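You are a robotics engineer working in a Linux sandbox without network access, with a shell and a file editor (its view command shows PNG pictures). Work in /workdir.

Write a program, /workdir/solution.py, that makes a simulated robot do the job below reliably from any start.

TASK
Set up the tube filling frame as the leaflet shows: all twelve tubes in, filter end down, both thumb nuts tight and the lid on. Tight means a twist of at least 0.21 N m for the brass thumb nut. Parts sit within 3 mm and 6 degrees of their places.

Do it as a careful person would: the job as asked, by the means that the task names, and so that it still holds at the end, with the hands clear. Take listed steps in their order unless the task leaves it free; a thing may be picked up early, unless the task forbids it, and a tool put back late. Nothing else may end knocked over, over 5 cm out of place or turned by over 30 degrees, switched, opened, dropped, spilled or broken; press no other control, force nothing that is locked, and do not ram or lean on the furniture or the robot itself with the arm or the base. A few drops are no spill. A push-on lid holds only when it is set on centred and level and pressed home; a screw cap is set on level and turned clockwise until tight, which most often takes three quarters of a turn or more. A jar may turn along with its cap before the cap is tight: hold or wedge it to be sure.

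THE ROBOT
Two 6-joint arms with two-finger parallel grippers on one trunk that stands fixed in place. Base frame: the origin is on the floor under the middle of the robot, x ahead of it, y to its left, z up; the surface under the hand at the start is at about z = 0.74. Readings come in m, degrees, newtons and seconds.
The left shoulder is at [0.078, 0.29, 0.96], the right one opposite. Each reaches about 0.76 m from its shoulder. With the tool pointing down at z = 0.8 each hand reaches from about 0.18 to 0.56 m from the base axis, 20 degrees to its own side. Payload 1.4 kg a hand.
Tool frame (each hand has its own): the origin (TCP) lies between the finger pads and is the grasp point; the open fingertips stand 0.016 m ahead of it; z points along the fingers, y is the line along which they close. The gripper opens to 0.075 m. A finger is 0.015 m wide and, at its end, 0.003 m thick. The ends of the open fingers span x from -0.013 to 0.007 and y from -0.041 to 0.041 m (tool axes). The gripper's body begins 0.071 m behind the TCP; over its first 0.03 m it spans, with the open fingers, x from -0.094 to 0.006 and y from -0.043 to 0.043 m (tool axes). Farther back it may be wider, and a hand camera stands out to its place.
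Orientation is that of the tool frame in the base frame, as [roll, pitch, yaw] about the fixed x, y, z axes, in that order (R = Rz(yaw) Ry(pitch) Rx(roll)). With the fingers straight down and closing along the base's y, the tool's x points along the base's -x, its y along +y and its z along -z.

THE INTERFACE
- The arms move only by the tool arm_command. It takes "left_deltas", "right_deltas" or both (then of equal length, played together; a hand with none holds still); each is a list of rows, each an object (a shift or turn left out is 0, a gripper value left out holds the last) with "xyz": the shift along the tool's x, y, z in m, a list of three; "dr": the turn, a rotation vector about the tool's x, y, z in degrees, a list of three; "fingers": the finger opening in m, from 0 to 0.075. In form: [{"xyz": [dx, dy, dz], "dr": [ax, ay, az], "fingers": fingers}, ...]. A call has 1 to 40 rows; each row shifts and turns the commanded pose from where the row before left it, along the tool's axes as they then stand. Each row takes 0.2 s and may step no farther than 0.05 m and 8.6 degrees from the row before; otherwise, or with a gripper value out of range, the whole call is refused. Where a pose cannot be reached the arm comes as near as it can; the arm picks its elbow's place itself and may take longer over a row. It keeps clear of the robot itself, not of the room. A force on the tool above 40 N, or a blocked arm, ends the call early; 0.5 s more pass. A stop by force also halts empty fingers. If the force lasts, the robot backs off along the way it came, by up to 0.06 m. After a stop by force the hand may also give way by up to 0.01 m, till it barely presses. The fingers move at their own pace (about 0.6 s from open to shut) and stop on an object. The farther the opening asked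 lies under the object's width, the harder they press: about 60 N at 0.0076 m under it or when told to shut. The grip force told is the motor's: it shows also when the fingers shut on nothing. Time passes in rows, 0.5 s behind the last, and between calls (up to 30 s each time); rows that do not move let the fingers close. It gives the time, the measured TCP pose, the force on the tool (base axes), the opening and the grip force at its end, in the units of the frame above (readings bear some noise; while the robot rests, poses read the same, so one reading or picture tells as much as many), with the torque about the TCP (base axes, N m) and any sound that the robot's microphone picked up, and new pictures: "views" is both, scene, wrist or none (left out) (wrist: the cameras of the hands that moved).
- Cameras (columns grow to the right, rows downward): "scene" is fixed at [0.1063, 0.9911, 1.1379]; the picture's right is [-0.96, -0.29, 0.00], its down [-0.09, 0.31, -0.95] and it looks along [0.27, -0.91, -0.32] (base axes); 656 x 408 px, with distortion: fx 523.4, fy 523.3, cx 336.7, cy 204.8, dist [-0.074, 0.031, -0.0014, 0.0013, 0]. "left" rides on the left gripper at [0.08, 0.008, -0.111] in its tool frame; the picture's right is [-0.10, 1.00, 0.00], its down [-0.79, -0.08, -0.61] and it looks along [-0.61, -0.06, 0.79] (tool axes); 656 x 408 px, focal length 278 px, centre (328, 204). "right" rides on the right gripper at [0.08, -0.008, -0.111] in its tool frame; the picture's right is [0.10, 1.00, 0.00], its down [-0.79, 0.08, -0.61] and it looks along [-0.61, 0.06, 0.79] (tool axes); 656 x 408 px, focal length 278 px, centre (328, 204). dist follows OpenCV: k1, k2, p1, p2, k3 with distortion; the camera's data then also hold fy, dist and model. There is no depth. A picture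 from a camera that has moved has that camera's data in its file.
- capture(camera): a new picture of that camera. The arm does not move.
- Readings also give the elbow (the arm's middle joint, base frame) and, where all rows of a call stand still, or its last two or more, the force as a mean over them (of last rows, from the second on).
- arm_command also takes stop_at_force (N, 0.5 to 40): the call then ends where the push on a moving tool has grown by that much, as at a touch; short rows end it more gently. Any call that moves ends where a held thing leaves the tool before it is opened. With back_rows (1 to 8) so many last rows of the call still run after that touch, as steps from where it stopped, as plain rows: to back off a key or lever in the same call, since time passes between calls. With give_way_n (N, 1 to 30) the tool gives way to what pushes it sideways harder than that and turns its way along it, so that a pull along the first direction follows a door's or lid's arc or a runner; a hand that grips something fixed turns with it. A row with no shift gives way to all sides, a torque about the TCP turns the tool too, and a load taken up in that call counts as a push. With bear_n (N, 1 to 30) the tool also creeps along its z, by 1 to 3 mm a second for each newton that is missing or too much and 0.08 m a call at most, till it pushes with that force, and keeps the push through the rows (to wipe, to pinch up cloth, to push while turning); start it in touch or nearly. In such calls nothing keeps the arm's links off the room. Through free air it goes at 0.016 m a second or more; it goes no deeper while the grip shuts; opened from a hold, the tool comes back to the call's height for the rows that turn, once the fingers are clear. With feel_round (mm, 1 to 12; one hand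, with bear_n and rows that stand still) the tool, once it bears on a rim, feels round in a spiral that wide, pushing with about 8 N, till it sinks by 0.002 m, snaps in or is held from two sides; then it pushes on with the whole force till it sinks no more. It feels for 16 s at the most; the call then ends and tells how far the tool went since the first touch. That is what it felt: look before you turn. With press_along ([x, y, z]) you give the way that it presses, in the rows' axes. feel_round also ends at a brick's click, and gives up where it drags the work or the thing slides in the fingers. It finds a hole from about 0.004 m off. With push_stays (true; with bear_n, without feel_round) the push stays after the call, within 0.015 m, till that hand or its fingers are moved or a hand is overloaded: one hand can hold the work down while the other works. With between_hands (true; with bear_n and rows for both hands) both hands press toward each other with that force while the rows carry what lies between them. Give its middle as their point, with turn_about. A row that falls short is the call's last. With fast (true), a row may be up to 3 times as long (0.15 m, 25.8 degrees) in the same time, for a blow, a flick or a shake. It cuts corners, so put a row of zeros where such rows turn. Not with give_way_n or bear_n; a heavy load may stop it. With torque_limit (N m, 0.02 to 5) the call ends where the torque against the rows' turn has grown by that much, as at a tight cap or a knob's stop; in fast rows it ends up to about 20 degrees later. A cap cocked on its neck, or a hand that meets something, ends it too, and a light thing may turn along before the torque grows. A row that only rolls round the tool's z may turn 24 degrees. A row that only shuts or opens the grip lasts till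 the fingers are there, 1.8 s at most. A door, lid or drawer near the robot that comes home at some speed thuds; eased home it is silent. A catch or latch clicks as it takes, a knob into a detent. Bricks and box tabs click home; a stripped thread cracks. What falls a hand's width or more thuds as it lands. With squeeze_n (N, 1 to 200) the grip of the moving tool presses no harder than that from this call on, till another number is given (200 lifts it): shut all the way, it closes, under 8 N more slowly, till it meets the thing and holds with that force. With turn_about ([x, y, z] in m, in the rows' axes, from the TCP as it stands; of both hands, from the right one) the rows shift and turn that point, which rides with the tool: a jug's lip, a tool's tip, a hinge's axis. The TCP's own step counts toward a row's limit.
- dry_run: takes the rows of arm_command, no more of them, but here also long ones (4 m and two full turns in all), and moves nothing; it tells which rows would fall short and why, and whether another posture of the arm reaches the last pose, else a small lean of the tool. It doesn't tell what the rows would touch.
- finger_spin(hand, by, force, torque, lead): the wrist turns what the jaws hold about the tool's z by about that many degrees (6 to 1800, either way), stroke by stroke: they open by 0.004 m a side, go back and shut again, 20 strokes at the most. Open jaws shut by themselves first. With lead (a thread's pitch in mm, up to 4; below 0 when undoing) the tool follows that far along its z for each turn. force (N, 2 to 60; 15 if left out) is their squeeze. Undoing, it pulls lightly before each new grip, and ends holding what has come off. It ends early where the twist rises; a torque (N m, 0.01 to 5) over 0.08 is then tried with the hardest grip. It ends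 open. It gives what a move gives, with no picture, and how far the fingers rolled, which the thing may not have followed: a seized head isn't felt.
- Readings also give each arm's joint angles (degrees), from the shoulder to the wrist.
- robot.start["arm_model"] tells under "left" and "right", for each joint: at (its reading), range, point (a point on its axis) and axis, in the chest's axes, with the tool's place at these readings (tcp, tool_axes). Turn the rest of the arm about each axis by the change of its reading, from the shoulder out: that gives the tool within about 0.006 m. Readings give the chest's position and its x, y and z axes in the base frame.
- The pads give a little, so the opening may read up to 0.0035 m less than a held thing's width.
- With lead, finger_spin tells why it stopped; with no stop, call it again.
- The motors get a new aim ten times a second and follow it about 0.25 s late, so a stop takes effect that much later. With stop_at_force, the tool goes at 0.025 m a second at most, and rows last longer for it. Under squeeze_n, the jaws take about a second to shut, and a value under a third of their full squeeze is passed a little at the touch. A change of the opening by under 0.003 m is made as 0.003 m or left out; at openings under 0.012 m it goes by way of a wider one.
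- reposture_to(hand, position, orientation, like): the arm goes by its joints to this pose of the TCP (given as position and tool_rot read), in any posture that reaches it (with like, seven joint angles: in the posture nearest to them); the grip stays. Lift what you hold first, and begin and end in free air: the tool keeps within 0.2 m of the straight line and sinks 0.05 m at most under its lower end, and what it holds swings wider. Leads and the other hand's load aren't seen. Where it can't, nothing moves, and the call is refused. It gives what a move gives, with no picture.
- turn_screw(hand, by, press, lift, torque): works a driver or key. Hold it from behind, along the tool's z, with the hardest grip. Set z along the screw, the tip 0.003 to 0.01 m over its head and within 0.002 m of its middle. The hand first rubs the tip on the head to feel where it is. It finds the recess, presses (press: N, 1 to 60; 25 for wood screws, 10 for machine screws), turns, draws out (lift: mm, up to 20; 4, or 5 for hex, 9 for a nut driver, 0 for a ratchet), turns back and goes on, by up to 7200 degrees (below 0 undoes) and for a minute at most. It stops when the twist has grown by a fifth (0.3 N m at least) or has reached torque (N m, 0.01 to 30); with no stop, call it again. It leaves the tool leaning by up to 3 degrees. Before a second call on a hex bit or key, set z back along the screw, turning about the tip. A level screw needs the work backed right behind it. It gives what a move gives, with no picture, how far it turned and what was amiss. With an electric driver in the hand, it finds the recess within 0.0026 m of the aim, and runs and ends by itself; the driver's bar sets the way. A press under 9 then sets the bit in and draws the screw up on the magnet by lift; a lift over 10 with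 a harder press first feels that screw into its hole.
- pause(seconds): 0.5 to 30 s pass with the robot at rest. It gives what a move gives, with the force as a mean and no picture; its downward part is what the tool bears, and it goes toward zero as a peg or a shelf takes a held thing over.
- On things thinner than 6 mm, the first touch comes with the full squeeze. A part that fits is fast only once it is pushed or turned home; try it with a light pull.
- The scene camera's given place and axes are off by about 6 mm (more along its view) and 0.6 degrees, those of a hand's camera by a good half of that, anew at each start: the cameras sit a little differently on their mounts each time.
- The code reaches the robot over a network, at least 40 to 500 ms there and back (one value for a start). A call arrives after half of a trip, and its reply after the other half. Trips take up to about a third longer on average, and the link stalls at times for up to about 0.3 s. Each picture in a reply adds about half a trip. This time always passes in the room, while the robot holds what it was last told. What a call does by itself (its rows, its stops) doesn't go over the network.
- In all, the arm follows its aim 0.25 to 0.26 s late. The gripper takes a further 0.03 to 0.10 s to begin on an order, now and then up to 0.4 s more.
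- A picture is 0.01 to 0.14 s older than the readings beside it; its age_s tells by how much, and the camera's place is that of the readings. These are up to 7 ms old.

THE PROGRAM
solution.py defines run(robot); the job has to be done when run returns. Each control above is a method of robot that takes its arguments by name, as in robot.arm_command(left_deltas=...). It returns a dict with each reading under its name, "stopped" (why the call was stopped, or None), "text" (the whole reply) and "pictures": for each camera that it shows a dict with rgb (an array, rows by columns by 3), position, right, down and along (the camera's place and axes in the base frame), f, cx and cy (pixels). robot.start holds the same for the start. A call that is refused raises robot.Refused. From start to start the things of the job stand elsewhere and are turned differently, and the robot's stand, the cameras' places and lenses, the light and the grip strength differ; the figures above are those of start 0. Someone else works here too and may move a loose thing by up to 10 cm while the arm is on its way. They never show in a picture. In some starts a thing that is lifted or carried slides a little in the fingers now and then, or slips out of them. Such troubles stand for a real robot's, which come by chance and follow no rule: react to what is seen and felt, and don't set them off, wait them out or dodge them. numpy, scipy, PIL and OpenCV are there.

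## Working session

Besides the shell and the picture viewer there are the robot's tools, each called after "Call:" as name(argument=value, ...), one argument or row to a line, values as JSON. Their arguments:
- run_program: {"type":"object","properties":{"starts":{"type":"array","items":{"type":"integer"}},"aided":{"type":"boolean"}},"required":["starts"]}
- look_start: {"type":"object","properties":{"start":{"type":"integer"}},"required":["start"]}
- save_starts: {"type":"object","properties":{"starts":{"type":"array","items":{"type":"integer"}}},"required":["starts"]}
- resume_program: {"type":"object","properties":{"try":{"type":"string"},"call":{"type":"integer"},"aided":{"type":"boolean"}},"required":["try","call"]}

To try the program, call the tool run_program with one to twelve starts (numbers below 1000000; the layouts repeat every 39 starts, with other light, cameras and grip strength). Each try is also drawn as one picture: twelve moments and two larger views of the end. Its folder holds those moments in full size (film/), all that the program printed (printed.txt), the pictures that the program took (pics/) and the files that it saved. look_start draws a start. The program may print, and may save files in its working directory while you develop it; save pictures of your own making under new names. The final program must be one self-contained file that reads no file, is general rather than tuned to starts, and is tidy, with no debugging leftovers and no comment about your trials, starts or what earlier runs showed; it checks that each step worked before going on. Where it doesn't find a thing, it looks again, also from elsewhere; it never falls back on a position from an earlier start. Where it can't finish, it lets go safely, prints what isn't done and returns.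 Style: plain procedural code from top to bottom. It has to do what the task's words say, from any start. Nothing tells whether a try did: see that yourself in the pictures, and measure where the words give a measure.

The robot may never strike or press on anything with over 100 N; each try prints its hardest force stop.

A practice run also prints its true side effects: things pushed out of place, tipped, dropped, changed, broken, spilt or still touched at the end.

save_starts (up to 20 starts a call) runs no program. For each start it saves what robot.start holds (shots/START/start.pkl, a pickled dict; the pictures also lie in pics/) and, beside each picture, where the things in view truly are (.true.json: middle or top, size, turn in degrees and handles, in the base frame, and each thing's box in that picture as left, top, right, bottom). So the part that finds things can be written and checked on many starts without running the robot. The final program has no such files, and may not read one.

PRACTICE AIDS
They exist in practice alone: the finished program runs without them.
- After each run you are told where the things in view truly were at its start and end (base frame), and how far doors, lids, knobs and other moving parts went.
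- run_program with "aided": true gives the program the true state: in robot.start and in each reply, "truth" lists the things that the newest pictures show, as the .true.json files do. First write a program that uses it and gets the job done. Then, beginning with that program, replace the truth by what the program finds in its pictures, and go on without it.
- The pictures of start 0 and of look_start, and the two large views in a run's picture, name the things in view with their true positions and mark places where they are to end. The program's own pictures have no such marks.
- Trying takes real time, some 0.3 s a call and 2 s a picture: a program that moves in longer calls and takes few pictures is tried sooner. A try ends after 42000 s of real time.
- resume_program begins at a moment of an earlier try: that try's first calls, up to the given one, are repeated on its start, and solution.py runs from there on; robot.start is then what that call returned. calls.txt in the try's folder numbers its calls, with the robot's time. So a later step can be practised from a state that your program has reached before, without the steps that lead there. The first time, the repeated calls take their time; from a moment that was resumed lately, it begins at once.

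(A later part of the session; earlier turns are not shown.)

```bash
cd /workdir; cat src/b_see.py
```

```text
# ---------------------------------------------------------------- shapes of the hand and the arm

# z, front edge, back edge and thickness of a finger
FINGER = np.array([(16, 7, -5, 1.4), (-12, 8, -32, 5.9), (-20, 8, -40, 8.7), (-38, 8, -60, 16.2), (-52, 8, -94, 21.9),
                   (-64, 8, -94, 25)])
# opposite corners of the body, its motor, the wrist, the camera's stalk and the camera
HAND_BOXES = (((-96, -45, -85), (6, 45, -62)), ((-94, -22, -107), (-73, 22, -85)), ((-73, -29, -150), (-15, 29, -85)),
              ((-15, -18, -130), (76, 18, -114)), ((76, -20, -132), (100, 20, -108)))
# link, centre and radius of balls that cover the arm up to the wrist
ARM_BALLS = ([(1, (0, 0, z), 50) for z in (90, 180, 264)] + [(2, (-60, 0, z), 42) for z in (20, 75, 130, 185)]
             + [(3, (0, 0, 0), 42), (3, (0, 0, 74), 38), (3, (-40, 0, 74), 36), (3, (-70, 0, 74), 36)])


def corners(low, high):
    return np.array(list(itertools.product(*zip(low, high))), float)


def hand_pieces(opening):
    """The corners of the hand's convex pieces in the tool frame."""
    pieces = [corners(*box) for box in HAND_BOXES]
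    for side, i in itertools.product((-1, 1), range(len(FINGER) - 1)):
        pieces.append(np.array([(x, side * (opening / 2 + y), z) for z, front, back, thickness in FINGER[i:i + 2]
                                for x in (front, back) for y in (0, thickness)]))
    return np.array(pieces)


def arm_balls(hand, angles):
    frames = link_frames(hand, angles)
    return np.stack([apply(frames[link], centre) for link, centre, _ in ARM_BALLS], -2)


# ---------------------------------------------------------------- pictures


def ramp(values, low, high):
    return np.clip((values - low) / (high - low), 0, 1)


def colour_maps(hand, rgb):
    """How well each pixel fits each colour, judged against the wood of the table."""
    logs = np.log(cv2.GaussianBlur(rgb, (0, 0), 0.7) + 8)
    tones = np.stack([logs[..., 0] - logs[..., 1], logs[..., 1] - logs[..., 2], logs[..., 1]], -1)
    few = tones[::3, ::3].reshape(-1, 3)
    for window in (0.11, 0.07, 0.05):
        wood = (abs(few[:, :2] - S["wood"][hand][:2]).max(1) < window) & (few[:, 2] > 4.2)
        if wood.mean() > 0.03:
            S["wood"][hand] = np.median(few[wood], 0)
    red, yellow, light = np.moveaxis(tones - S["wood"][hand].astype(np.float32), -1, 0)
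    blue, cold = ramp(-yellow, 0.38, 0.5), ramp(-red - yellow, 0.16, 0.34)
    glare = ramp(yellow - red, 0.04, 0.16) * ramp(light, 0.2, 0.35)
    brass = np.maximum(ramp(yellow, 0.16, 0.42), glare)
    return np.array([ramp(np.hypot(red, 0.75 * yellow), 0.17, 0.09) * ramp(light, -1.0, -0.7), blue,
                     ramp(red - yellow, 0.25, 0.55), brass, brass * ramp(light, -0.3, 0.05),
                     ramp(red + yellow, 0.1, 0.5), cold * (1 - blue) * ramp(light, -0.65, -0.3),
                     cold * (1 - blue) * ramp(light, -0.9, -0.5),
                     ramp(-light, 0.3, 0.7) * (1 - blue) * ramp(red, 0.25, 0.1), ramp(light, -1.2, 0.8),
                     np.zeros_like(red)], np.float32)


def project(view, points):
    """Pixels of points given in the camera's frame."""
    return view["focal"] * points[..., :2] / np.maximum(points[..., 2:], 5) + view["centre"]


def robot_mask(view):
    """The pixels that the robot hides, and the picture's border."""
    mask = np.ones(view["rgb"].shape[:2], np.uint8)
    mask[4:-4, 4:-4] = 0
    to_camera = inverse(true_camera(view)[0])
    for hand in SIDE:
        pieces = apply(to_camera @ tool(hand), hand_pieces(S["opening"][hand]))
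        for piece in pieces[pieces[..., 2].min(1) > 15]:
            outline = cv2.convexHull(project(view, piece).round().astype(np.int32))
            cv2.fillConvexPoly(mask, outline, 1)
            cv2.polylines(mask, [outline], True, 1, 7)
    other = OTHER[view["hand"]]
    for centre, (_, _, radius) in zip(apply(to_camera, arm_balls(other, S["joints"][other])), ARM_BALLS):
        if centre[2] > 2 * radius:
            cv2.circle(mask, project(view, centre).astype(int), int(view["focal"] * radius / centre[2]), 1, -1)
    return mask > 0


def make_view(hand, picture):
    rgb = picture["rgb"].astype(np.float32)
    view = dict(hand=hand, joints=S["joints"][hand], rgb=rgb, maps=colour_maps(hand, rgb), focal=picture["f"],
                centre=np.array([picture["cx"], picture["cy"]]) - 0.5)
    view["mask"] = robot_mask(view)
    note_camera(view)
    return view


def note_camera(view):
    view["camera"], view["play"] = true_camera(view)[0], S["arms"][ARM_SLOT[view["hand"]]][PLAY].copy()


def pixel_index(view, pixels):
    rows, columns = view["mask"].shape
    return (pixels[..., 1] + 0.5).astype(int).clip(0, rows - 1), (pixels[..., 0] + 0.5).astype(int).clip(0, columns - 1)


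def edge_table(part):
    """Rows of point, tangent, the two faces' normals, outward direction, colour, solid, edge number and spacing."""
    rows, up, number = [], np.array([0.0, 0, 1]), itertools.count()

    def add(points, tangent, first, second, outward, colour, solid):
        columns = [np.broadcast_to(v, points.shape) for v in (points, tangent, first, second, outward)]
        tail = (colour, solid, next(number), length(points[1] - points[0]))
        rows.append(np.c_[np.hstack(columns), np.tile(tail, (len(points), 1))])

    def circle(count):
        angles = np.arange(count) * 2 * np.pi / count
        return np.c_[np.cos(angles), np.sin(angles), np.zeros(count)]

    for solid, (form, colour, x, y, half_x, half_y, bottom, top) in enumerate(SOLIDS[part]):
        centre, half = np.array([x, y, (bottom + top) / 2]), np.array([half_x, half_y, (top - bottom) / 2])
        if form == "rod":
            rim = circle(28 if half_x > 6 else 16)
            for end in (up, -up):
                add(centre + (rim + end) * half, np.cross(up, rim), end, rim, end + rim, colour, solid)
            continue
        for axis, a, b in itertools.product(range(3), (-1, 1), (-1, 1)):
            along, first, second = np.eye(3)[axis], a * np.eye(3)[(axis + 1) % 3], b * np.eye(3)[(axis + 2) % 3]
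            count = int(half[axis] / 2.8)
            outer = form != "wall" or (first + second)[:2] @ (x, y) > 0
            if count > 1 and outer and (form == "box" or (first + second)[2] > 0):
                steps = (np.arange(count)[:, None] + 0.5) * 2 / count - 1
                faces = (first, second, first + second) if form == "box" else (up, 0, first + second - up)
                add(centre + (first + second + steps * along) * half, along, *faces, colour, solid)
    for x, y, radius, z in HOLES.get(part, ()):
        add((x, y, z) + radius * circle(16), np.cross(up, circle(16)), up, 0, -circle(16), ANY if radius > 6 else LIGHT, 0)
    return np.vstack(rows)


def face_table(part):
    """Ten planes round each solid, a little wider than it is."""
    angles = np.arange(8) * np.pi / 4
    normals = np.r_[np.c_[np.cos(angles), np.sin(angles), np.zeros(8)], [(0, 0, 1), (0, 0, -1)]]
    offsets = []
    for form, _, x, y, half_x, half_y, bottom, top in SOLIDS[part]:
        width = np.full(8, half_x) if form == "rod" else abs(normals[:8, :2]) @ (half_x, half_y)
        offsets.append(np.r_[width + 1.2 + normals[:8, :2] @ (x, y), top, -bottom])
    return normals, np.array(offsets)


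EDGES = {part: edge_table(part) for part in SOLIDS}
FACES = {part: face_table(part) for part in SOLIDS}


def occluders(camera):
    """The faces of all solids in the camera's frame, and whose they are."""
    normals, offsets, owners = [np.zeros((0, 10, 3))], [np.zeros((0, 10))], []
    for name in S["pose"]:
        pose = inverse(camera) @ where(name)
        turned, distances = FACES[kind(name)][0] @ pose[:3, :3].T, FACES[kind(name)][1]
        normals.append(np.broadcast_to(turned, distances.shape + (3,)))
        offsets.append(distances + turned @ pose[:3, 3])
        owners += [10 * PARTS.index(name) + solid for solid in range(len(distances))]
    return np.concatenate(normals), np.concatenate(offsets), np.array(owners, int)


def hidden(blockers, points, owners):
    normals, offsets, others = blockers
    slopes = normals @ points.T
    crossings = offsets[..., None] / np.where(abs(slopes) < 1e-9, 1e-9, slopes)
    enter = np.where(slopes < 0, crossings, 0).max(1)
    leave = np.where(slopes > 0, crossings, np.inf).min(1)
    return ((enter < leave) & (enter < 1 - 1.5 / length(points)) & (others[:, None] != owners)).any(0)


def edge_rows(name, eye):
    """The rows of the edge table that show from a point, and the flanks of round solids; for a hand, its fingers."""
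    if name in SIDE:
        zs = np.arange(10.0, -50, -1.5)
        ys = S["opening"][name] / 2 + np.interp(-zs, -FINGER[:, 0], FINGER[:, 3])
        return np.array([(8, side * y, z, 0, side * rise, -1.5, *[0, side, 0] * 3, BLACK, 0, side * (9 - z // 20), 1.5)
                         for y, z, rise in zip(ys, zs, np.gradient(ys)) for side in (-1, 1)])
    table = EDGES[kind(name)].copy()
    if name == "pad" and S["parent"][name] in SIDE:
        table[:, 1] *= S["opening"][S["parent"][name]] / 56
    if S["parent"][name] is not None:
        table[table[:, 15] == PALE, 15] = PAPER
    if name == "tray":
        table = table[(table[:, 15] != ANY) | (length(eye - table[:, :3]) < 200)]
    rays = unit(eye - table[:, :3])
    rows = [table[((rays * table[:, 6:9]).sum(1) > 0.08) != ((rays * table[:, 9:12]).sum(1) > 0.08)]]
    for solid, (form, colour, x, y, radius, _, bottom, top) in enumerate(SOLIDS[kind(name)]):
        offset = eye[:2] - (x, y)
        if form == "rod" and length(offset) > radius + 25:
            zs = np.arange(bottom + 3, top - 1, 4)
            for side in (-1, 1):
                angle = np.arctan2(offset[1], offset[0]) + side * np.arccos(radius / length(offset))
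                out = (np.cos(angle), np.sin(angle), 0)
                row = np.tile((x + radius * out[0], y + radius * out[1], 0, 0, 0, 1, *out * 3, colour, solid,
                               40 + 2 * solid + (side > 0), 0), (len(zs), 1))
                row[:, 2], row[:, 18] = zs, 4 * np.cos(np.arctan2(eye[2] - zs, length(offset)))
                rows.append(row)
    return np.vstack(rows)


def outline(view, name, pose, blockers):
    """The visible edge points of a part whose pose is given in the camera's frame."""
    eye = inverse(pose)[:3, 3]
    table = edge_rows(name, eye)
    points = apply(pose, table[:, :3])
    if name not in SIDE:
        seen = (points[:, 2] > 45) & ~view["mask"][pixel_index(view, project(view, points))]
        seen[seen] = ~hidden(blockers, points[seen], 10 * PARTS.index(name) + table[seen, 16])
        table, points = table[seen], points[seen]
    planes = np.cross(table[:, 3:6], table[:, :3] - eye)
    planes *= np.sign((planes * table[:, 12:15]).sum(1))[:, None]
    normals = planes @ pose[:2, :3].T
    scale = view["focal"] / points[:, 2]
    slopes = planes * (scale / (length(normals) + 1e-9))[:, None]
    return dict(local=table[:, :3], points=points, pixels=project(view, points), normals=unit(normals), scale=scale,
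                slopes=np.c_[np.cross(table[:, :3], slopes), slopes], colour=table[:, 15].astype(int),
                edge=table[:, 17].astype(int), weight=np.minimum(1, table[:, 18] * scale / 3))


def sample(image, pixels):
    pixels = pixels.astype(np.float32)
    return cv2.remap(image, pixels[..., 0], pixels[..., 1], cv2.INTER_CUBIC, borderMode=cv2.BORDER_REPLICATE)


def find_edges(view, line, reach):
    """How far along its normal each edge point has a step from its colour, and whether it has one."""
    steps = np.arange(-reach - 2, reach + 2.01, 0.5)
    pixels = line["pixels"][:, None] + steps[:, None] * line["normals"][:, None]
    along = line["normals"][:, None, ::-1] * (-0.8, 0.8)
    profile = np.mean([sample(view["rgb"], pixels + k * along) for k in (-1, 0, 1)], 0).clip(0, 255)
    linear = (profile / 255) ** 2.2
    slope = length(linear[:, 4:-2] - linear[:, 2:-4])
    contrast = length(profile[:, 6:-2] - profile[:, 2:-6])
    colour = view["maps"][(line["colour"][:, None], *pixel_index(view, pixels))]
    fall = np.where(line["colour"][:, None] == ANY, 0.3, colour[:, :-8] - colour[:, 8:])
    fall = np.maximum(fall, 0.15 * colour[:, :-8] * (line["colour"][:, None] == PAPER))
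    peak = (slope[:, 1:-1] >= slope[:, 2:]) & (slope[:, 1:-1] > slope[:, :-2]) & (contrast > 10) & (fall > 0.05)
    score = peak * np.minimum(contrast, 60) * np.minimum(fall, 0.5) * np.exp(-(steps[4:-4] / reach) ** 2)
    rows, best = np.arange(len(score)), score.argmax(1)
    before, middle, after = (slope[rows, best + k] for k in range(3))
    offsets = steps[4:-4][best] + 0.25 * (before - after) / np.minimum(before - 2 * middle + after, -1e-9)
    found = score.max(1) > 0
    return np.where(found, offsets, 0), found


def relative(view, name):
    """A part's pose in the camera's frame, and how that depends on the filter's state."""
    camera, camera_jacobian = true_camera(view)
    pose, jacobian = where_with_jacobian(name)
    return inverse(camera) @ pose, adjoint(inverse(pose)) @ (jacobian - camera_jacobian)


def coarse_step(view, lines, pose, covariance):
    """The likely shift of a part that lays its outlines best on its colours."""
    line = {key: np.concatenate([each[key] for each in lines]) for key in ("points", "normals", "colour")}
    chosen = np.flatnonzero(line["colour"] != ANY)
    chosen = chosen[::max(1, len(chosen) // 110)]
    if len(chosen) < 6:
        return np.zeros(6)
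    points, normals, colour = (line[key][chosen] for key in ("points", "normals", "colour"))
    local = apply(inverse(pose), points)
    motions = np.array([np.cross(axis, local) for axis in np.eye(3)] + [axis + 0 * local for axis in np.eye(3)])
    values, vectors = np.linalg.eigh(covariance)
    factor = vectors * np.sqrt(np.maximum(values, 0))
    motions = (factor.T @ (motions @ pose[:3, :3].T).reshape(6, -1)).astype(np.float32)
    random = np.random.default_rng(0)
    tries = np.r_[np.zeros((1, 6)), random.normal(size=(1500, 6)) * 1.2]
    for width in (0.5, 0.35, 0.22, 0.14, 0.09, 0.05, 0.03):
        pixels = project(view, points + (tries.astype(np.float32) @ motions).reshape(len(tries), -1, 3))
        inside, outside = (view["maps"][(colour, *pixel_index(view, pixels + k * normals))] for k in (-1.6, 1.6))
        score = np.where(colour == LIGHT, 0.3 + 1.5 * (inside - outside), inside * (1 - 0.7 * outside))
        score = np.where(view["mask"][pixel_index(view, pixels)], 0.35, score).mean(1) - 0.004 * (tries ** 2).sum(1)
        best = tries[np.argsort(-score)[:12]]
        tries = np.r_[best, np.repeat(best, 25, 0) + random.normal(size=(300, 6)) * width]
    return factor @ best[0]


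def match(view, name, pose, covariance, step, blockers, reaches):
    """Lay a part's edges on those in the picture. Gives its shift, what that tells, and the share that fits."""
    for reach in reaches:
        line = outline(view, name, pose @ to_pose(step), blockers)
        if line["weight"].sum() < 5:
            return step, None, 0.0
        offsets, found = find_edges(view, line, reach)
        found &= (line["colour"] != ANY) | (reach < 5)
        slopes, errors, start = line["slopes"], offsets, step
        members = line["edge"] == np.unique(line["edge"])[:, None]
        firmness = 1 / (0.2 ** 2 + (0.15 * line["scale"].mean()) ** 2)
        for tolerance in (reach / 2, reach / 3, reach / 4):
            weights = found * line["weight"] / 0.4 ** 2 / (1 + (errors / tolerance) ** 2) ** 2
            sums = (members * weights) @ slopes
            weighted = slopes.T * weights - (sums.T / (members @ weights + firmness)) @ (members * weights)
            information = weighted @ slopes
            step = covariance @ np.linalg.solve(np.eye(6) + information @ covariance,
                                                weighted @ (offsets + slopes @ start))
            errors = offsets - slopes @ (step - start)
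    return step, information, fitting_share(line, found & (abs(errors) < 1.0))


def fitting_share(line, fitting):
    """The share of a part's edges that fit; low also where those fail that hold it against one way of sliding."""
    weights = line["weight"] * np.where(line["colour"] == ANY, 0.5, 1)
    slopes = line["slopes"][:, 2:5] * (1 / 80, 1, 1) / line["scale"][:, None]
    kept, whole = (2 * np.eye(3) + (slopes.T * each) @ slopes for each in (weights * fitting, weights))
    return min(weights @ fitting / weights.sum(), 1.6 * np.linalg.eigvals(np.linalg.solve(whole, kept)).real.min())


def fit(view, name, needed=0.6, search=False):
    """Correct the filter by one part in one picture. Gives the share of its edges that fit, None if it is hidden."""
    camera = true_camera(view)[0]
    pose, jacobian = relative(view, name)
    covariance = jacobian @ S["cov"] @ jacobian.T
    blockers = occluders(camera)
    line = outline(view, name, pose, blockers)
    if line["weight"].sum() < 7:
        return None
    step, reaches = np.zeros(6), (3.5, 2.5, 2)
    if name in SIDE:
        reaches = (18, 12, 7, 4, 2.5)
    elif search or np.percentile(((line["slopes"] @ covariance) * line["slopes"]).sum(1), 80) > 1.6 ** 2:
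        lines = [outline(view, each, inverse(camera) @ where(each), blockers) for each in family(name)]
        step, reaches = coarse_step(view, lines, pose, covariance), (6, 5, 4, 3, 2)
        blockers = occluders(camera @ pose @ inverse(pose @ to_pose(step)))
    step, information, share = match(view, name, pose, covariance, step, blockers, reaches)
    precision = np.linalg.inv(covariance + 1e-12 * np.eye(6))
    if share < needed or step @ precision @ step > 40:
        return min(share, needed - 0.01)
    cross = S["cov"] @ jacobian.T
    shrink(cross, covariance, information)
    goal = pose @ to_pose(step)
    for _ in range(1 if length(step[3:]) < 2 else 3):
        correct(cross @ precision @ to_step(inverse(relative(view, name)[0]) @ goal))
    S["fits"][id(view), name] = (goal, information, precision @ step)
    return share


def shrink(cross, covariance, information):
    S["cov"] -= cross @ np.linalg.solve(np.eye(6) + information @ covariance, information) @ cross.T
    S["cov"] = (S["cov"] + S["cov"].T) / 2


def revisit(view):
    """Give the filter the play that the arm had in an earlier picture."""
    age_filter(view["hand"], np.inf)
    S["arms"][ARM_SLOT[view["hand"]]][PLAY] = view["play"]


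def solve_afresh(views, prior, play):
    """Run the filter anew over the fits made so far, about its present estimate, to rid it of early mistakes."""
    S["cov"][:] = 0
    S["cov"][:60, :60] = prior["cov"][:60, :60]
    for name in children(None):
        pose = where(name)
        set_pose(name, None, flat(pose[0, 3], pose[1, 3], heading(pose)), on_table(10, 30))
        for child in children(name):
            loosen(child, spread((0.3, 0.3, 1), 0.3))
    change = np.r_[prior["arms"] - S["arms"], np.zeros(6 * len(PARTS))]
    for view in views:
        slot = np.arange(60)[ARM_SLOT[view["hand"]]][PLAY]
        S["arms"][slot] = change[slot] = S["cov"][slot] = S["cov"][:, slot] = 0
        S["cov"][slot, slot] = (play * PLAY_SPREAD) ** 2
        for name in PARTS:
            if (id(view), name) in S["fits"]:
                goal, information, pull = S["fits"][id(view), name]
                pose, jacobian = relative(view, name)
                cross = S["cov"] @ jacobian.T
                miss = pull + information @ (to_step(inverse(pose) @ goal) - jacobian @ change)
                change += cross @ np.linalg.solve(np.eye(6) + information @ jacobian @ cross, miss)
                shrink(cross, jacobian @ cross, information)
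    correct(change)


def remember():
    return {key: S[key].copy() for key in ("arms", "cov", "pose", "parent", "fits")}


def probes(name, rest):
    """Points on a resting part's colour, and points round it (x, y, outward x and y, near and far height)."""
    _, colour, x, y, half_x, half_y, bottom, top = SOLIDS[kind(name)][0]
    box = apply(rest, corners((x - half_x, y - half_y, bottom), (x + half_x, y + half_y, top)))
    (x, y, _), half, top = box.mean(0), np.ptp(box, axis=0) / 2, box[:, 2].max()
    xs, ys = (np.linspace(-1, 1, 2 + int(h / 12)) * max(0.62 * h, h - 6) if h > 5 else [0] for h in half[:2])
    inside = [(x + u, y + v, top - 1) for u in xs for v in ys]
    if half[2] > 20:
        inside += [(x, y, z) for z in np.linspace(5, top - 12, 6)]
    around = [(x + u, y + k * (half[1] + 7), 0, k, 0, top) for u in xs for k in (-1, 1)]
    around += [(x + k * (half[0] + 7), y + v, k, 0, 0, top) for v in ys for k in (-1, 1)]
    return colour, np.array(inside), np.array(around)


def tube_probes(places, gaps):
    return (PALE, np.array([(x, y, z) for x, y in places for z in (45, 70, 98)]),
            np.array([(x, y, 0, 0, 60, 60) for x, y in gaps]))


def known_pixels(view, skip):
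    """The pixels that the robot or parts other than these hide."""
    mask = view["mask"].astype(np.uint8)
    to_camera = inverse(true_camera(view)[0])
    for name in S["pose"]:
        for _, _, x, y, half_x, half_y, bottom, top in SOLIDS[kind(name)] if name not in skip else ():
            box = corners((x - half_x, y - half_y, bottom), (x + half_x, y + half_y, top))
            box = apply(to_camera @ where(name), box)
            if box[:, 2].min() > 20:
                hull = cv2.convexHull(project(view, box).round().astype(np.int32))
                cv2.fillConvexPoly(mask, hull, 1)
                cv2.polylines(mask, [hull], True, 1, 2)
    return mask > 0


def colour_score(views, masks, tries, colour, inside, around, wood_share=0.0):
    """How well parts at these places (x, y, yaw) agree with the colours of the pictures."""
    poses, sums = flat(*tries.T).astype(np.float32), np.zeros((4, len(tries)))
    backs = inverse(poses)
    for view, mask in zip(views, masks):
        seen_from = inverse(view["camera"]).astype(np.float32) @ poses
        facing = ((apply(backs, view["camera"][:3, 3])[:, None, :2] - around[:, :2]) * around[:, 2:4]).sum(2) > 0
        ring = np.dstack([np.tile(around[:, :2], (len(tries), 1, 1)), np.where(facing, around[:, 4], around[:, 5])])
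        on, off = (pixel_index(view, project(view, apply(seen_from, points))) for points in (inside, ring))
        clear = (1 - view["maps"][colour][off]) * (1 - wood_share + wood_share * view["maps"][WOOD][off])
        weight = np.minimum(1, 400 / length(seen_from[:, :3, 3])) ** 3
        sums += weight * np.array([(view["maps"][colour][on] * ~mask[on]).mean(1), (~mask[on]).mean(1),
                                   (clear * ~mask[off]).mean(1), (~mask[off]).mean(1)])
    return sums[0] / (sums[1] + 0.4 * np.maximum(1 - sums[1], 0.3)) * (sums[2] + 0.06) / (sums[3] + 0.1)


def candidates(views, name, rest, near, radius):
    """Likely poses of a part on the table by its colour, best first. The rack is known by its tubes."""
    if name == "rack":
        places = np.array([S["pose"][tube][:2, 3] for tube in children(name)])
        pattern = tube_probes(places, [(x, y) for x in (-112, -96, -64, -32, 0, 32, 64, 96, 112) for y in (-18, 18)])
    else:
        pattern = probes(name, rest) + (0.6,)
    masks, spots = [known_pixels(view, family(name)) for view in views], []
    for view, mask in zip(views, masks):
        camera, (rows, columns) = view["camera"], np.nonzero((view["maps"][pattern[0]] > 0.6) & ~mask)
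        rays = np.c_[(np.c_[columns, rows] - view["centre"]) / view["focal"], np.ones(len(rows))] @ camera[:3, :3].T
        hits = camera[:2, 3] + rays[:, :2] * (camera[2, 3] - pattern[1][:, 2].mean()) / np.maximum(-rays[:, 2:], 1e-3)
        spots.append(hits[(length(hits - near) < radius) & (length(hits - camera[:2, 3]) < 2.2 * camera[2, 3])])
    spots = np.vstack(spots)
    if S["inland"] is not None:
        spots = spots[S["inland"][cells(spots)] > (0 if name == "rack" else -35)]
    spots = np.unique((spots / 4).round() @ (1, 1j)) * 4
    if len(spots) < 4:
        return []
    random = np.random.default_rng(0)
    spots = np.c_[spots.real, spots.imag, np.zeros(len(spots))]
    if name == "rack":
        single = tube_probes([(0, 0)], [(-11, 0), (11, 0), (0, -11), (0, 11)])
        spots = spots[np.argsort(-colour_score(views, masks, spots, *single))[:80]]
    tries = spots[random.integers(len(spots), size=8000)] + random.uniform(-np.pi, np.pi, (8000, 1)) * (0, 0, 1)
    if name == "rack":
        tries[:, :2] = (flat(*tries.T) @ shift(*-places[random.integers(len(places), size=8000)].T))[:, :2, 3]
    for width in (12, 8, 5, 3, 2, 1, 0):
        score = colour_score(views, masks, tries, *pattern)
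        order, best = np.argsort(-score), []
        while len(order) and len(best) < 8:
            best.append(order[0])
            order = order[length(tries[order, :2] - tries[order[0], :2]) > 25]
        result = [flat(*tries[i]) @ rest for i in best if score[i] > max(0.35, 0.8 * score.max())]
        noise = random.normal(size=(60 * len(best), 3)) * (width, width, width / 70)
        tries = np.r_[tries[best], np.repeat(tries[best], 60, 0) + noise]
    return result[:3]


def detect(views, name, rest=np.eye(4), near=(520, 50), radius=720):
    """Search pictures for a part that rests on the table, and take it into the filter."""
    best = (0, remember())
    if name == "rack" and name not in S["pose"]:
        set_pose(name, None, flat(-2000, 0), on_table(1, 1))
        for tube, (x, y) in zip(TUBES, RACK_HOLES):
            set_pose(tube, name, where(name) @ shift(x, y, 6), spread((0.3, 0.3, 1), 0.3))
    prepared = remember()
    for pose in candidates(views, name, rest, near, radius):
        set_pose(name, None, pose, on_table(3, 6))
        nearest = sorted(views, key=lambda view: length(view["camera"][:3, 3] - pose[:3, 3]))
        shares = []
        for view in nearest:
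            if len(views) > 1:
                revisit(view)
            shares += [fit(view, member, 0.45 if member == "rack" else 0.62) for member in family(name)]
        share = np.mean([each for each in shares if each is not None] or [0])
        if share > max(best[0], 0.78 if len(views) == 1 and name != "rack" else 0.55):
            best = (share, remember())
        S.update({key: value.copy() for key, value in prepared.items()})
    S.update(best[1])
    return best[0]
```

```bash
cd /workdir; cat src/c_space.py src/d_move.py
```

```text
# ---------------------------------------------------------------- free space

CELL, GRID_CORNER, GRID_SHAPE = 2.0, np.array([-100.0, -800.0]), (550, 850)
GRID = np.dstack([*(GRID_CORNER[:, None, None] + CELL * np.indices(GRID_SHAPE)), np.zeros(GRID_SHAPE)])
# margins sideways and upward: for grasps, for narrow ways, for wide ways, and round the centres of the arm's balls
MARGINS = ((4, 0.9), (12, 12), (24, 25), (56, 55))
SMALL_PARTS_TOP = 60
HAND_BALLS = np.array([(-44, 0, -120, 45), (-45, 0, -60, 68), (-12, 0, -10, 45), (45, 0, -120, 25), (88, 0, -120, 25)])
BALL_RADII = np.r_[[radius for _, _, radius in ARM_BALLS], HAND_BALLS[:, 3]]


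def cells(points):
    index = ((points[..., :2] - GRID_CORNER) / CELL + 0.5).astype(int)
    return index[..., 0].clip(0, GRID_SHAPE[0] - 1), index[..., 1].clip(0, GRID_SHAPE[1] - 1)


def distance_from(mask):
    return CELL * cv2.distanceTransform((~mask).astype(np.uint8), cv2.DIST_L2, 5)


def lattice(low, high, spacing):
    """Points on the faces of a box."""
    axes = [np.linspace(a, b, int(np.ceil((b - a) / spacing)) + 1) for a, b in zip(low, high)]
    points = np.stack(np.meshgrid(*axes), -1).reshape(-1, 3)
    return points[((points == low) | (points == high)).any(1)]


def solid_points(solid):
    form, _, x, y, half_x, half_y, bottom, top = solid
    if form != "rod":
        return lattice((x - half_x, y - half_y, bottom), (x + half_x, y + half_y, top), 14)
    return np.array([(x + half_x * np.cos(a), y + half_y * np.sin(a), z) for a in np.arange(12) * np.pi / 6
                     for z in np.linspace(bottom, top, 4)])


PART_POINTS = {part: [solid_points(solid) for solid in solids] for part, solids in SOLIDS.items()}
BODY_POINTS = np.vstack([lattice(low, high, 11) for low, high in HAND_BOXES])
FINGER_POINTS = np.array([(x, y, z) for z in (16, 12, 8, 3, -2, -8, -14, -21, -29, -37, -45, -53, -61)
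                          for front, back, thickness in [[np.interp(-z, -FINGER[:, 0], row) for row in FINGER.T[1:]]]
                          for x in np.linspace(back, front, 2 + int((front - back) / 9)) for y in (0, thickness)])


def hand_points(opening):
    finger = FINGER_POINTS + (0, opening / 2, 0)
    return np.vstack([finger, finger * (1, -1, 1), BODY_POINTS])


def part_points(name):
    """Points on a part and on all that it carries, in its own frame."""
    return np.vstack(PART_POINTS[kind(name)] + [apply(S["pose"][child], part_points(child)) for child in children(name)])


def carrier(name):
    """The hand that carries a part, or None."""
    return name if name is None or name in SIDE else carrier(S["parent"][name])


def part_heights(names):
    heights = np.zeros(GRID_SHAPE, np.float32)
    shapes = [apply(where(name), points) for name in names for points in PART_POINTS[kind(name)]]
    for points in sorted(shapes, key=lambda shape: shape[:, 2].max()):
        hull = cv2.convexHull(((points[:, :2] - GRID_CORNER)[:, ::-1] * 16 / CELL).round().astype(np.int32))
        cv2.fillConvexPoly(heights, hull, float(points[:, 2].max()), shift=4)
    return heights


def standing(skip=()):
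    return [name for name in S["pose"] if carrier(name) is None and name not in skip]


def with_robot(heights):
    x, y = GRID[..., 0], GRID[..., 1]
    return np.where(x > 170, heights, np.where((x < 100) & (abs(y) < 70), 900, 150)).astype(np.float32)


def map_table(views):
    """Find the bare table by its wood. What stands behind it is taken to be tall, the more so the farther back."""
    votes, chances = np.zeros((2,) + GRID_SHAPE)
    for view in views:
        points = apply(inverse(view["camera"]), GRID)
        index = pixel_index(view, project(view, points))
        seen = (points[..., 2] > 50) & (length(points) < 2.8 * view["camera"][2, 3]) & ~known_pixels(view, ())[index]
        votes += seen & (view["maps"][WOOD][index] > 0.6)
        chances += seen
    wood = (votes > 0.3 * chances) | (distance_from(part_heights(standing()) > 0) < 12)
    wood = distance_from(distance_from(distance_from(wood) > 3) > 12) < 9
    contours = cv2.findContours(wood.astype(np.uint8), cv2.RETR_EXTERNAL, cv2.CHAIN_APPROX_NONE)[0]
    bare = cv2.fillPoly(np.zeros(GRID_SHAPE, np.uint8), [max(contours, key=cv2.contourArea)], 1) > 0
    behind = ~bare & (bare.cumsum(0) > 0)
    aside = ~bare.any(0)
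    heights = np.where(behind, np.minimum(100 + 2.5 * distance_from(~behind), 300), 110 * aside)
    S.update(ground=with_robot(heights), inland=distance_from(~bare) - distance_from(bare), chances=chances)


def obstacles(skip=()):
    """For each margin, the height that a point has to keep."""
    heights, maps, reached = np.maximum(S["ground"], part_heights(standing(skip))), [], 0
    disc = np.hypot(*np.indices((5, 5)) - 2) < 2.3
    for sideways, upward in MARGINS:
        heights, reached = cv2.dilate(heights, disc.astype(np.uint8), iterations=(sideways - reached) // 4), sideways
        maps.append(np.maximum(heights, SMALL_PARTS_TOP * (sideways == 24)) + upward)
    return maps


def balls(hand, angles):
    centres = [arm_balls(hand, angles), apply(link_frames(hand, angles)[6], HAND_BALLS[:, :3])]
    return apply(stand_error(hand), np.concatenate(centres, -2))


def tool_poses(hand, angles):
    return stand_error(hand) @ link_frames(hand, angles)[6]


def angles_now(hand):
    return true_joints(hand, tool(hand))


def crowding(hand, angles, points, maps, level):
    """For rows of joint angles, how many of these tool points and of the arm's balls come too near to things."""
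    places = apply(tool_poses(hand, angles).astype(np.float32), points)
    centres = balls(hand, angles)[:, :len(ARM_BALLS)]
    lower = np.where((points[:, 2] < -10) & (level == 0), 4, 0)
    at_shoulder = (length(places[..., :2] - SHOULDER[hand][:2, 3]) < 95) & (places[..., 2] < 290)
    return ((at_shoulder | (places[..., 2] - lower < maps[level][cells(places)])).sum(1)
            + (centres[..., 2] < maps[3][cells(centres)]).sum(1))


def arm_gap(hand, angles):
    """For rows of joint angles, the gap to the other arm and to what that carries."""
    other = OTHER[hand]
    held = [apply(where(name), part_points(name)[::9]) for name in children(other)]
    centres = np.vstack([balls(other, angles_now(other))] + held)
    radii = np.r_[BALL_RADII, np.zeros(len(centres) - len(BALL_RADII))]
    return (length(balls(hand, angles)[:, :, None] - centres) - BALL_RADII[:, None] - radii).min((1, 2))


def line(start, end, step=3 * DEG):
    return np.linspace(start, end, 2 + int(abs(end - start).max() / step))


def straight(hand, start, end):
    """Joint angles along a straight way of the tool."""
    step = to_step(inverse(start) @ end)
    count = 2 + int(length(step[3:]) / 8 + length(step[:3]) / (3 * DEG))
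    return true_joints(hand, np.array([start @ to_pose(share * step) for share in np.linspace(0, 1, count)]))


def way_out(hand, pose, points, maps, level):
    """The way from a pose up into free air, as joint angles. Where it has to, it bends toward the shoulder."""
    rises, inward = np.arange(0, 240, 8), unit(SHOULDER[hand][:2, 3] - pose[:2, 3])
    room = min(0, joint_room(hand, true_joints(hand, pose)))
    bends = ((0, 0), (0.25, 40), (0.25, 16), (0.7, 40), (0.7, 16), (1.5, 40), (0.7, 0))
    for least_room, (slope, knee) in itertools.product((room - 0.2 * DEG, room - 2.5 * DEG), bends):
        angles = true_joints(hand, shift(*np.outer(inward, slope * np.maximum(rises - knee, 0)), rises) @ pose)
        angles = angles[np.cumprod(joint_room(hand, angles) > least_room) > 0]
        free = np.flatnonzero(crowding(hand, angles, points, maps, level) == 0)
        if len(free) and not (slope and crowding(hand, angles[1 + knee // 8:free[0] + 1], points, maps, 0).any()):
            return angles[:free[0] + 1]
    return None


def connect(hand, start, end, points, maps, level):
    """Legs in joint space from one free posture to another, found by growing a random tree from each."""
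    least_gap = min(60, *arm_gap(hand, np.array([start, end])) - 1)

    def free(first, second):
        angles = line(first, second, 2 * DEG)
        return all((crowding(hand, some, points, maps, level) == 0).all() and (arm_gap(hand, some) > least_gap).all()
                   for some in (angles[::-5], angles))

    def nearest(tree, angles):
        return tree[length((np.array([way[-1] for way in tree]) - angles) * (1, 1, 1, 0.6, 0.5, 0.3)).argmin()]

    trees, random = ([[start]], [[end]]), np.random.default_rng(0)
    way = [start, end] if free(start, end) else None
    for attempt in range(0 if way else 900):
        target = start + random.uniform(-0.2, 1.2) * (end - start) + random.normal((0, -0.4, 0, 0, 0, 0), 0.3)
        target[3] = np.pi - random.uniform(-10, 55) * DEG - target[1] - target[2]
        branch = nearest(trees[attempt % 2], target)
        target = branch[-1] + (target - branch[-1]) * min(1, random.uniform(0.1, 0.9) / length(target - branch[-1]))
        if joint_room(hand, target) > 0 and free(branch[-1], target):
            trees[attempt % 2].append(branch + [target])
            other = nearest(trees[1 - attempt % 2], target)
            if free(target, other[-1]):
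                way = (branch + [target] + other[::-1])[::-1 if attempt % 2 else 1]
                break
    legs = []
    while way and len(way) > 1:
        last = next((i for i in range(len(way) - 1, 1, -1) if free(way[0], way[i])), 1)
        legs, way = legs + [line(way[0], way[last])], way[last:]
    return legs


def ways(hand, poses, opening):
    """For wide margins and then for narrow ones: the ways out of these poses, with what is needed to join them."""
    maps = obstacles()
    points = np.vstack([hand_points(opening)] + [apply(S["pose"][name], part_points(name)) for name in children(hand)])
    for level in (2, 1):
        legs = [way_out(hand, pose, points, maps, level) for pose in poses]
        if all(leg is not None for leg in legs):
            yield legs, (points, maps, level)


def above(hand, pose, opening):
    """The nearest pose in free air over this one."""
    for (leg,), _ in ways(hand, [pose], opening):
        return tool_poses(hand, leg[-1])
    raise RuntimeError(f"no free air over the {hand} hand's goal")


def route(hand, goal, opening):
    """Legs in joint space that take the hand and its load out, across and down to a pose."""
    for (out, back), space in ways(hand, (tool(hand), goal), opening):
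        across = connect(hand, out[-1], back[-1], *space)
        if across:
            return [out] + across + [back[::-1]]
    raise RuntimeError(f"no free way for the {hand} hand")


# ---------------------------------------------------------------- moving

FRICTION = np.array([0.03, 0.22, 0.1, 0.4, 0.36, 0.45]) * DEG
STIFFNESS = np.array([80, 80, 80, 10, 10, 10])
ELBOW_SCATTER = 0.22 * DEG


def pointing(x, y, z, yaw, tilt=0, lean=0):
    """A tool pose with the fingers down, tilted away from the camera and leaning toward one finger (degrees)."""
    return shift(x, y, z) @ turn(2, yaw * DEG) @ turn(1, (180 - tilt) * DEG) @ turn(0, lean * DEG)


def command(hand, aims, fingers=None, look=False, **options):
    """Send rows that lead the commanded pose through these joint readings."""
    for start in range(0, len(aims), 40):
        poses = link_frames(hand, np.vstack([S["aim"][hand], aims[start:start + 40]]))[6]
        steps = [to_step(step) for step in inverse(poses[:-1]) @ poses[1:]]
        rows = [dict(xyz=(step[3:] / 1000).round(7).tolist(), dr=(step[:3] / DEG).round(5).tolist()) for step in steps]
        if fingers is not None and start == 0:
            rows[0]["fingers"] = fingers / 1000
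        views = "wrist" if look and start + 40 >= len(aims) else "none"
        reply = S["robot"].arm_command(**{hand + "_deltas": rows}, views=views, **options)
        note_readings(reply)
        S["aim"][hand] = aims[start:start + 40][-1]
        if reply["stopped"] or "out of reach" in reply["text"]:
            S["aim"][hand], S["slack"][hand], S["bias"][hand] = S["joints"][hand], np.zeros(6), np.zeros(6)
            raise RuntimeError(reply["stopped"] or "out of reach")
    return picture(hand, reply["pictures"]) if look else None


def picture(hand, pictures=()):
    if hand not in pictures:
        pictures = S["robot"].capture(camera=hand)["pictures"]
    return make_view(hand, pictures[hand])


def set_fingers(hand, opening, rows=2, look=False, **options):
    return command(hand, np.tile(S["aim"][hand], (rows, 1)), opening, look, **options)


def timed(hand, leg, speed):
    """One posture for each row of a leg, easing in and out."""
    poses = link_frames(hand, leg)[6]
    turns = np.arccos((((poses[1:, :3, :3] * poses[:-1, :3, :3]).sum((1, 2)) - 1) / 2).clip(-1, 1))
    gaps = np.maximum(length(np.diff(poses[:, :3, 3], axis=0)) / speed, turns / (min(7.5, 0.4 * speed) * DEG))
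    progress = np.r_[0, np.cumsum(gaps + 1e-9)]
    for count in itertools.count(1):
        paces = np.minimum(1, np.minimum(np.arange(count) + 1, count - np.arange(count)) / 3)
        if paces.sum() >= progress[-1]:
            marks = np.cumsum(paces) / paces.sum() * progress[-1]
            return np.array([np.interp(marks, progress, column) for column in leg.T]).T


def drive(hand, readings, bias=None, rest=1, **options):
    """Move through joint readings, the first being the present ones, aiming ahead of the joints' friction.

    The aim keeps its present offset from the readings, unless another is given for the end.
    """
    offset, slack, aims = S["aim"][hand] - S["slack"][hand] - readings[0], S["slack"][hand], []
    offsets = np.linspace(offset, offset if bias is None else bias, len(readings))
    for before, after, offset in zip(readings, readings[1:], offsets[1:]):
        slack = np.where(abs(after - before) > 0.01 * DEG, FRICTION * np.sign(after - before), slack)
        aims.append(after + offset + slack)
    S["slack"][hand] = slack
    return command(hand, np.array(aims + aims[-1:] * rest), **options)


def droop(hand, joints):
    """How far the aim has to lie beyond these readings to bear the hand's load."""
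    return -gravity_torques(hand, joints, loads(hand)) / STIFFNESS


def learn_bias(hand):
    """At rest in free air, note how far the readings stay behind the aim."""
    lag = S["aim"][hand] - S["slack"][hand] - S["joints"][hand] - droop(hand, S["joints"][hand])
    S["bias"][hand] = (S["bias"][hand] + lag.clip(-3 * DEG, 3 * DEG)) / 2


def follow(hand, legs, speeds=40, afresh=False, **options):
    """Move along legs of true joint angles at so many mm a row. Afresh, the aim sheds what a touch has added."""
    angles = np.vstack([legs[0][:1]] + [timed(hand, *each) for each in zip(legs, np.broadcast_to(speeds, len(legs)))])
    if joint_room(hand, angles).min() < min(-4 * DEG, joint_room(hand, angles[0]) - 3 * DEG):
        raise RuntimeError(f"the {hand} arm can't reach there")
    readings = np.array([readings_at(hand, each) for each in angles])
    return drive(hand, readings, S["bias"][hand] + droop(hand, readings[-1]) if afresh else None, **options)


def slide(hand, goal, speed=12, **options):
    """Move the tool straight to a pose."""
    return follow(hand, [straight(hand, tool(hand), goal)], speed, **options)


def travel(hand, goal, opening=None, look=False):
    """Move the tool to a pose by a free way, slowly near things. The fingers change their opening only in free air."""
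    legs = route(hand, goal, S["opening"][hand] if opening is None else max(opening, S["opening"][hand]))
    legs = [(leg, speed) for leg, speed in zip(legs, [24] + [30 if children(hand) else 42] * (len(legs) - 2) + [16])
            if abs(leg[-1] - leg[0]).max() > 0.02 * DEG]
    if opening is not None and abs(opening - S["opening"][hand]) > 2 and len(legs) > 1:
        follow(hand, *zip(legs.pop(0)), rest=0)
    if not legs:
        return set_fingers(hand, opening, look=look)
    view = follow(hand, *zip(*legs), True, rest=2, fingers=opening, look=look)
    learn_bias(hand)
    return view


def levers(hand, point):
    """How a point of the tool moves with each joint."""
    pose, jacobian = true_tool(hand, S["joints"][hand])
    twists = jacobian[:, ARM_SLOT[hand]][:, OFFSET]
    return np.cross(twists[:3].T, apply(pose, point)).T + twists[3:]


def bear(hand, force, point=(0, 0, 0)):
    """Stay in place and push with a force in N, by aiming as far beyond as the soft joints give."""
    joints = S["joints"][hand]
    bias = S["bias"][hand] + droop(hand, joints) + force @ levers(hand, point) / 1000 / STIFFNESS
    drive(hand, np.tile(joints, (6, 1)), bias)


def creep(hand, point, miss):
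    """Shift a point of the tool a little, sparing the sticky wrist joints."""
    change = np.pad(np.linalg.solve(levers(hand, point)[:, :3], miss), (0, 3))
    if not abs(change).max() < 15 * DEG:
        raise RuntimeError(f"the {hand} hand is far from its aim")
    drive(hand, S["joints"][hand] + np.linspace(0, change, 2 + int(length(miss) / 4)), rest=0)


def settle(hand, goal, point=(0, 0, 0), within=1.0, turned=1.5):
    """Correct the tool till a point of it is where the goal has it. Gives whether it was there already.

    The elbow comes to rest somewhere else after every move, so its share of the miss is only partly made up for.
    """
    for attempt in range(5):
        miss, scatter = apply(goal, point) - apply(tool(hand), point), ELBOW_SCATTER * levers(hand, point)[:, 2]
        weighted = np.linalg.solve(within ** 2 * np.diag([1, 1, 4]) + np.outer(scatter, scatter), miss)
        if length(to_step(inverse(tool(hand)) @ goal)[:3]) > turned * DEG and attempt < 3:
            slide(hand, goal, 4, rest=2)
        elif miss @ weighted > 1:
            creep(hand, point, 0.9 * miss - 0.35 * scatter * (scatter @ weighted))
        else:
            return attempt == 0
    return False


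def park(hand):
    goal = pointing(230, 440 * SIDE[hand], 270, 35 * SIDE[hand])
    if length(tool(hand)[:3, 3] - goal[:3, 3]) > 40:
        travel(hand, goal)


# ---------------------------------------------------------------- looking

# x, y, z, yaw, tilt and lean of the left hand; the right one mirrors them
SURVEY = ((290, 130, 245, -5, 0, 0), (440, 110, 215, -20, 18, 0), (480, 330, 215, -70, 15, -12),
          (520, 380, 215, 15, 22, 0), (340, 230, 215, 60, 0, 10), (280, 440, 235, -10, -6, 0))


def fit_all(view):
    return {name: fit(view, name) for name in list(S["pose"])}


def missing():
    return [name for name in PARTS[:10] if name not in S["pose"]]


def survey():
    """Look over the table with both hands, find all parts and learn the errors of the arms."""
    S["ground"] = with_robot(160)
    for hand in SIDE:
        fit(make_view(hand, S["robot"].start["pictures"][hand]), hand)
    for hand in SIDE:
        fit(set_fingers(hand, 0, 5, look=True, squeeze_n=10), hand)
    prior, views = remember(), []
    park("right")
    for hand, side in SIDE.items():
        for x, y, z, yaw, tilt, lean in SURVEY[::side]:
            views.append(travel(hand, pointing(x, side * y, z, side * yaw, tilt, side * lean), look=True))
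        park(hand)
    for number, play in enumerate((8, 4, 1, 1)):
        S["fits"].clear()
        for view in views:
            age_filter(view["hand"], np.inf, play)
            fit_all(view)
            for name in missing():
                if name in ("block", "pad", "lid", "base") and number < 3:
                    note_camera(view)
                    detect([view], name)
            note_camera(view)
        if number == 2:
            map_table(views)
            for name in missing():
                detect(views, name)
        else:
            solve_afresh(views, prior, max(1, play / 2))
    map_table(views)
```

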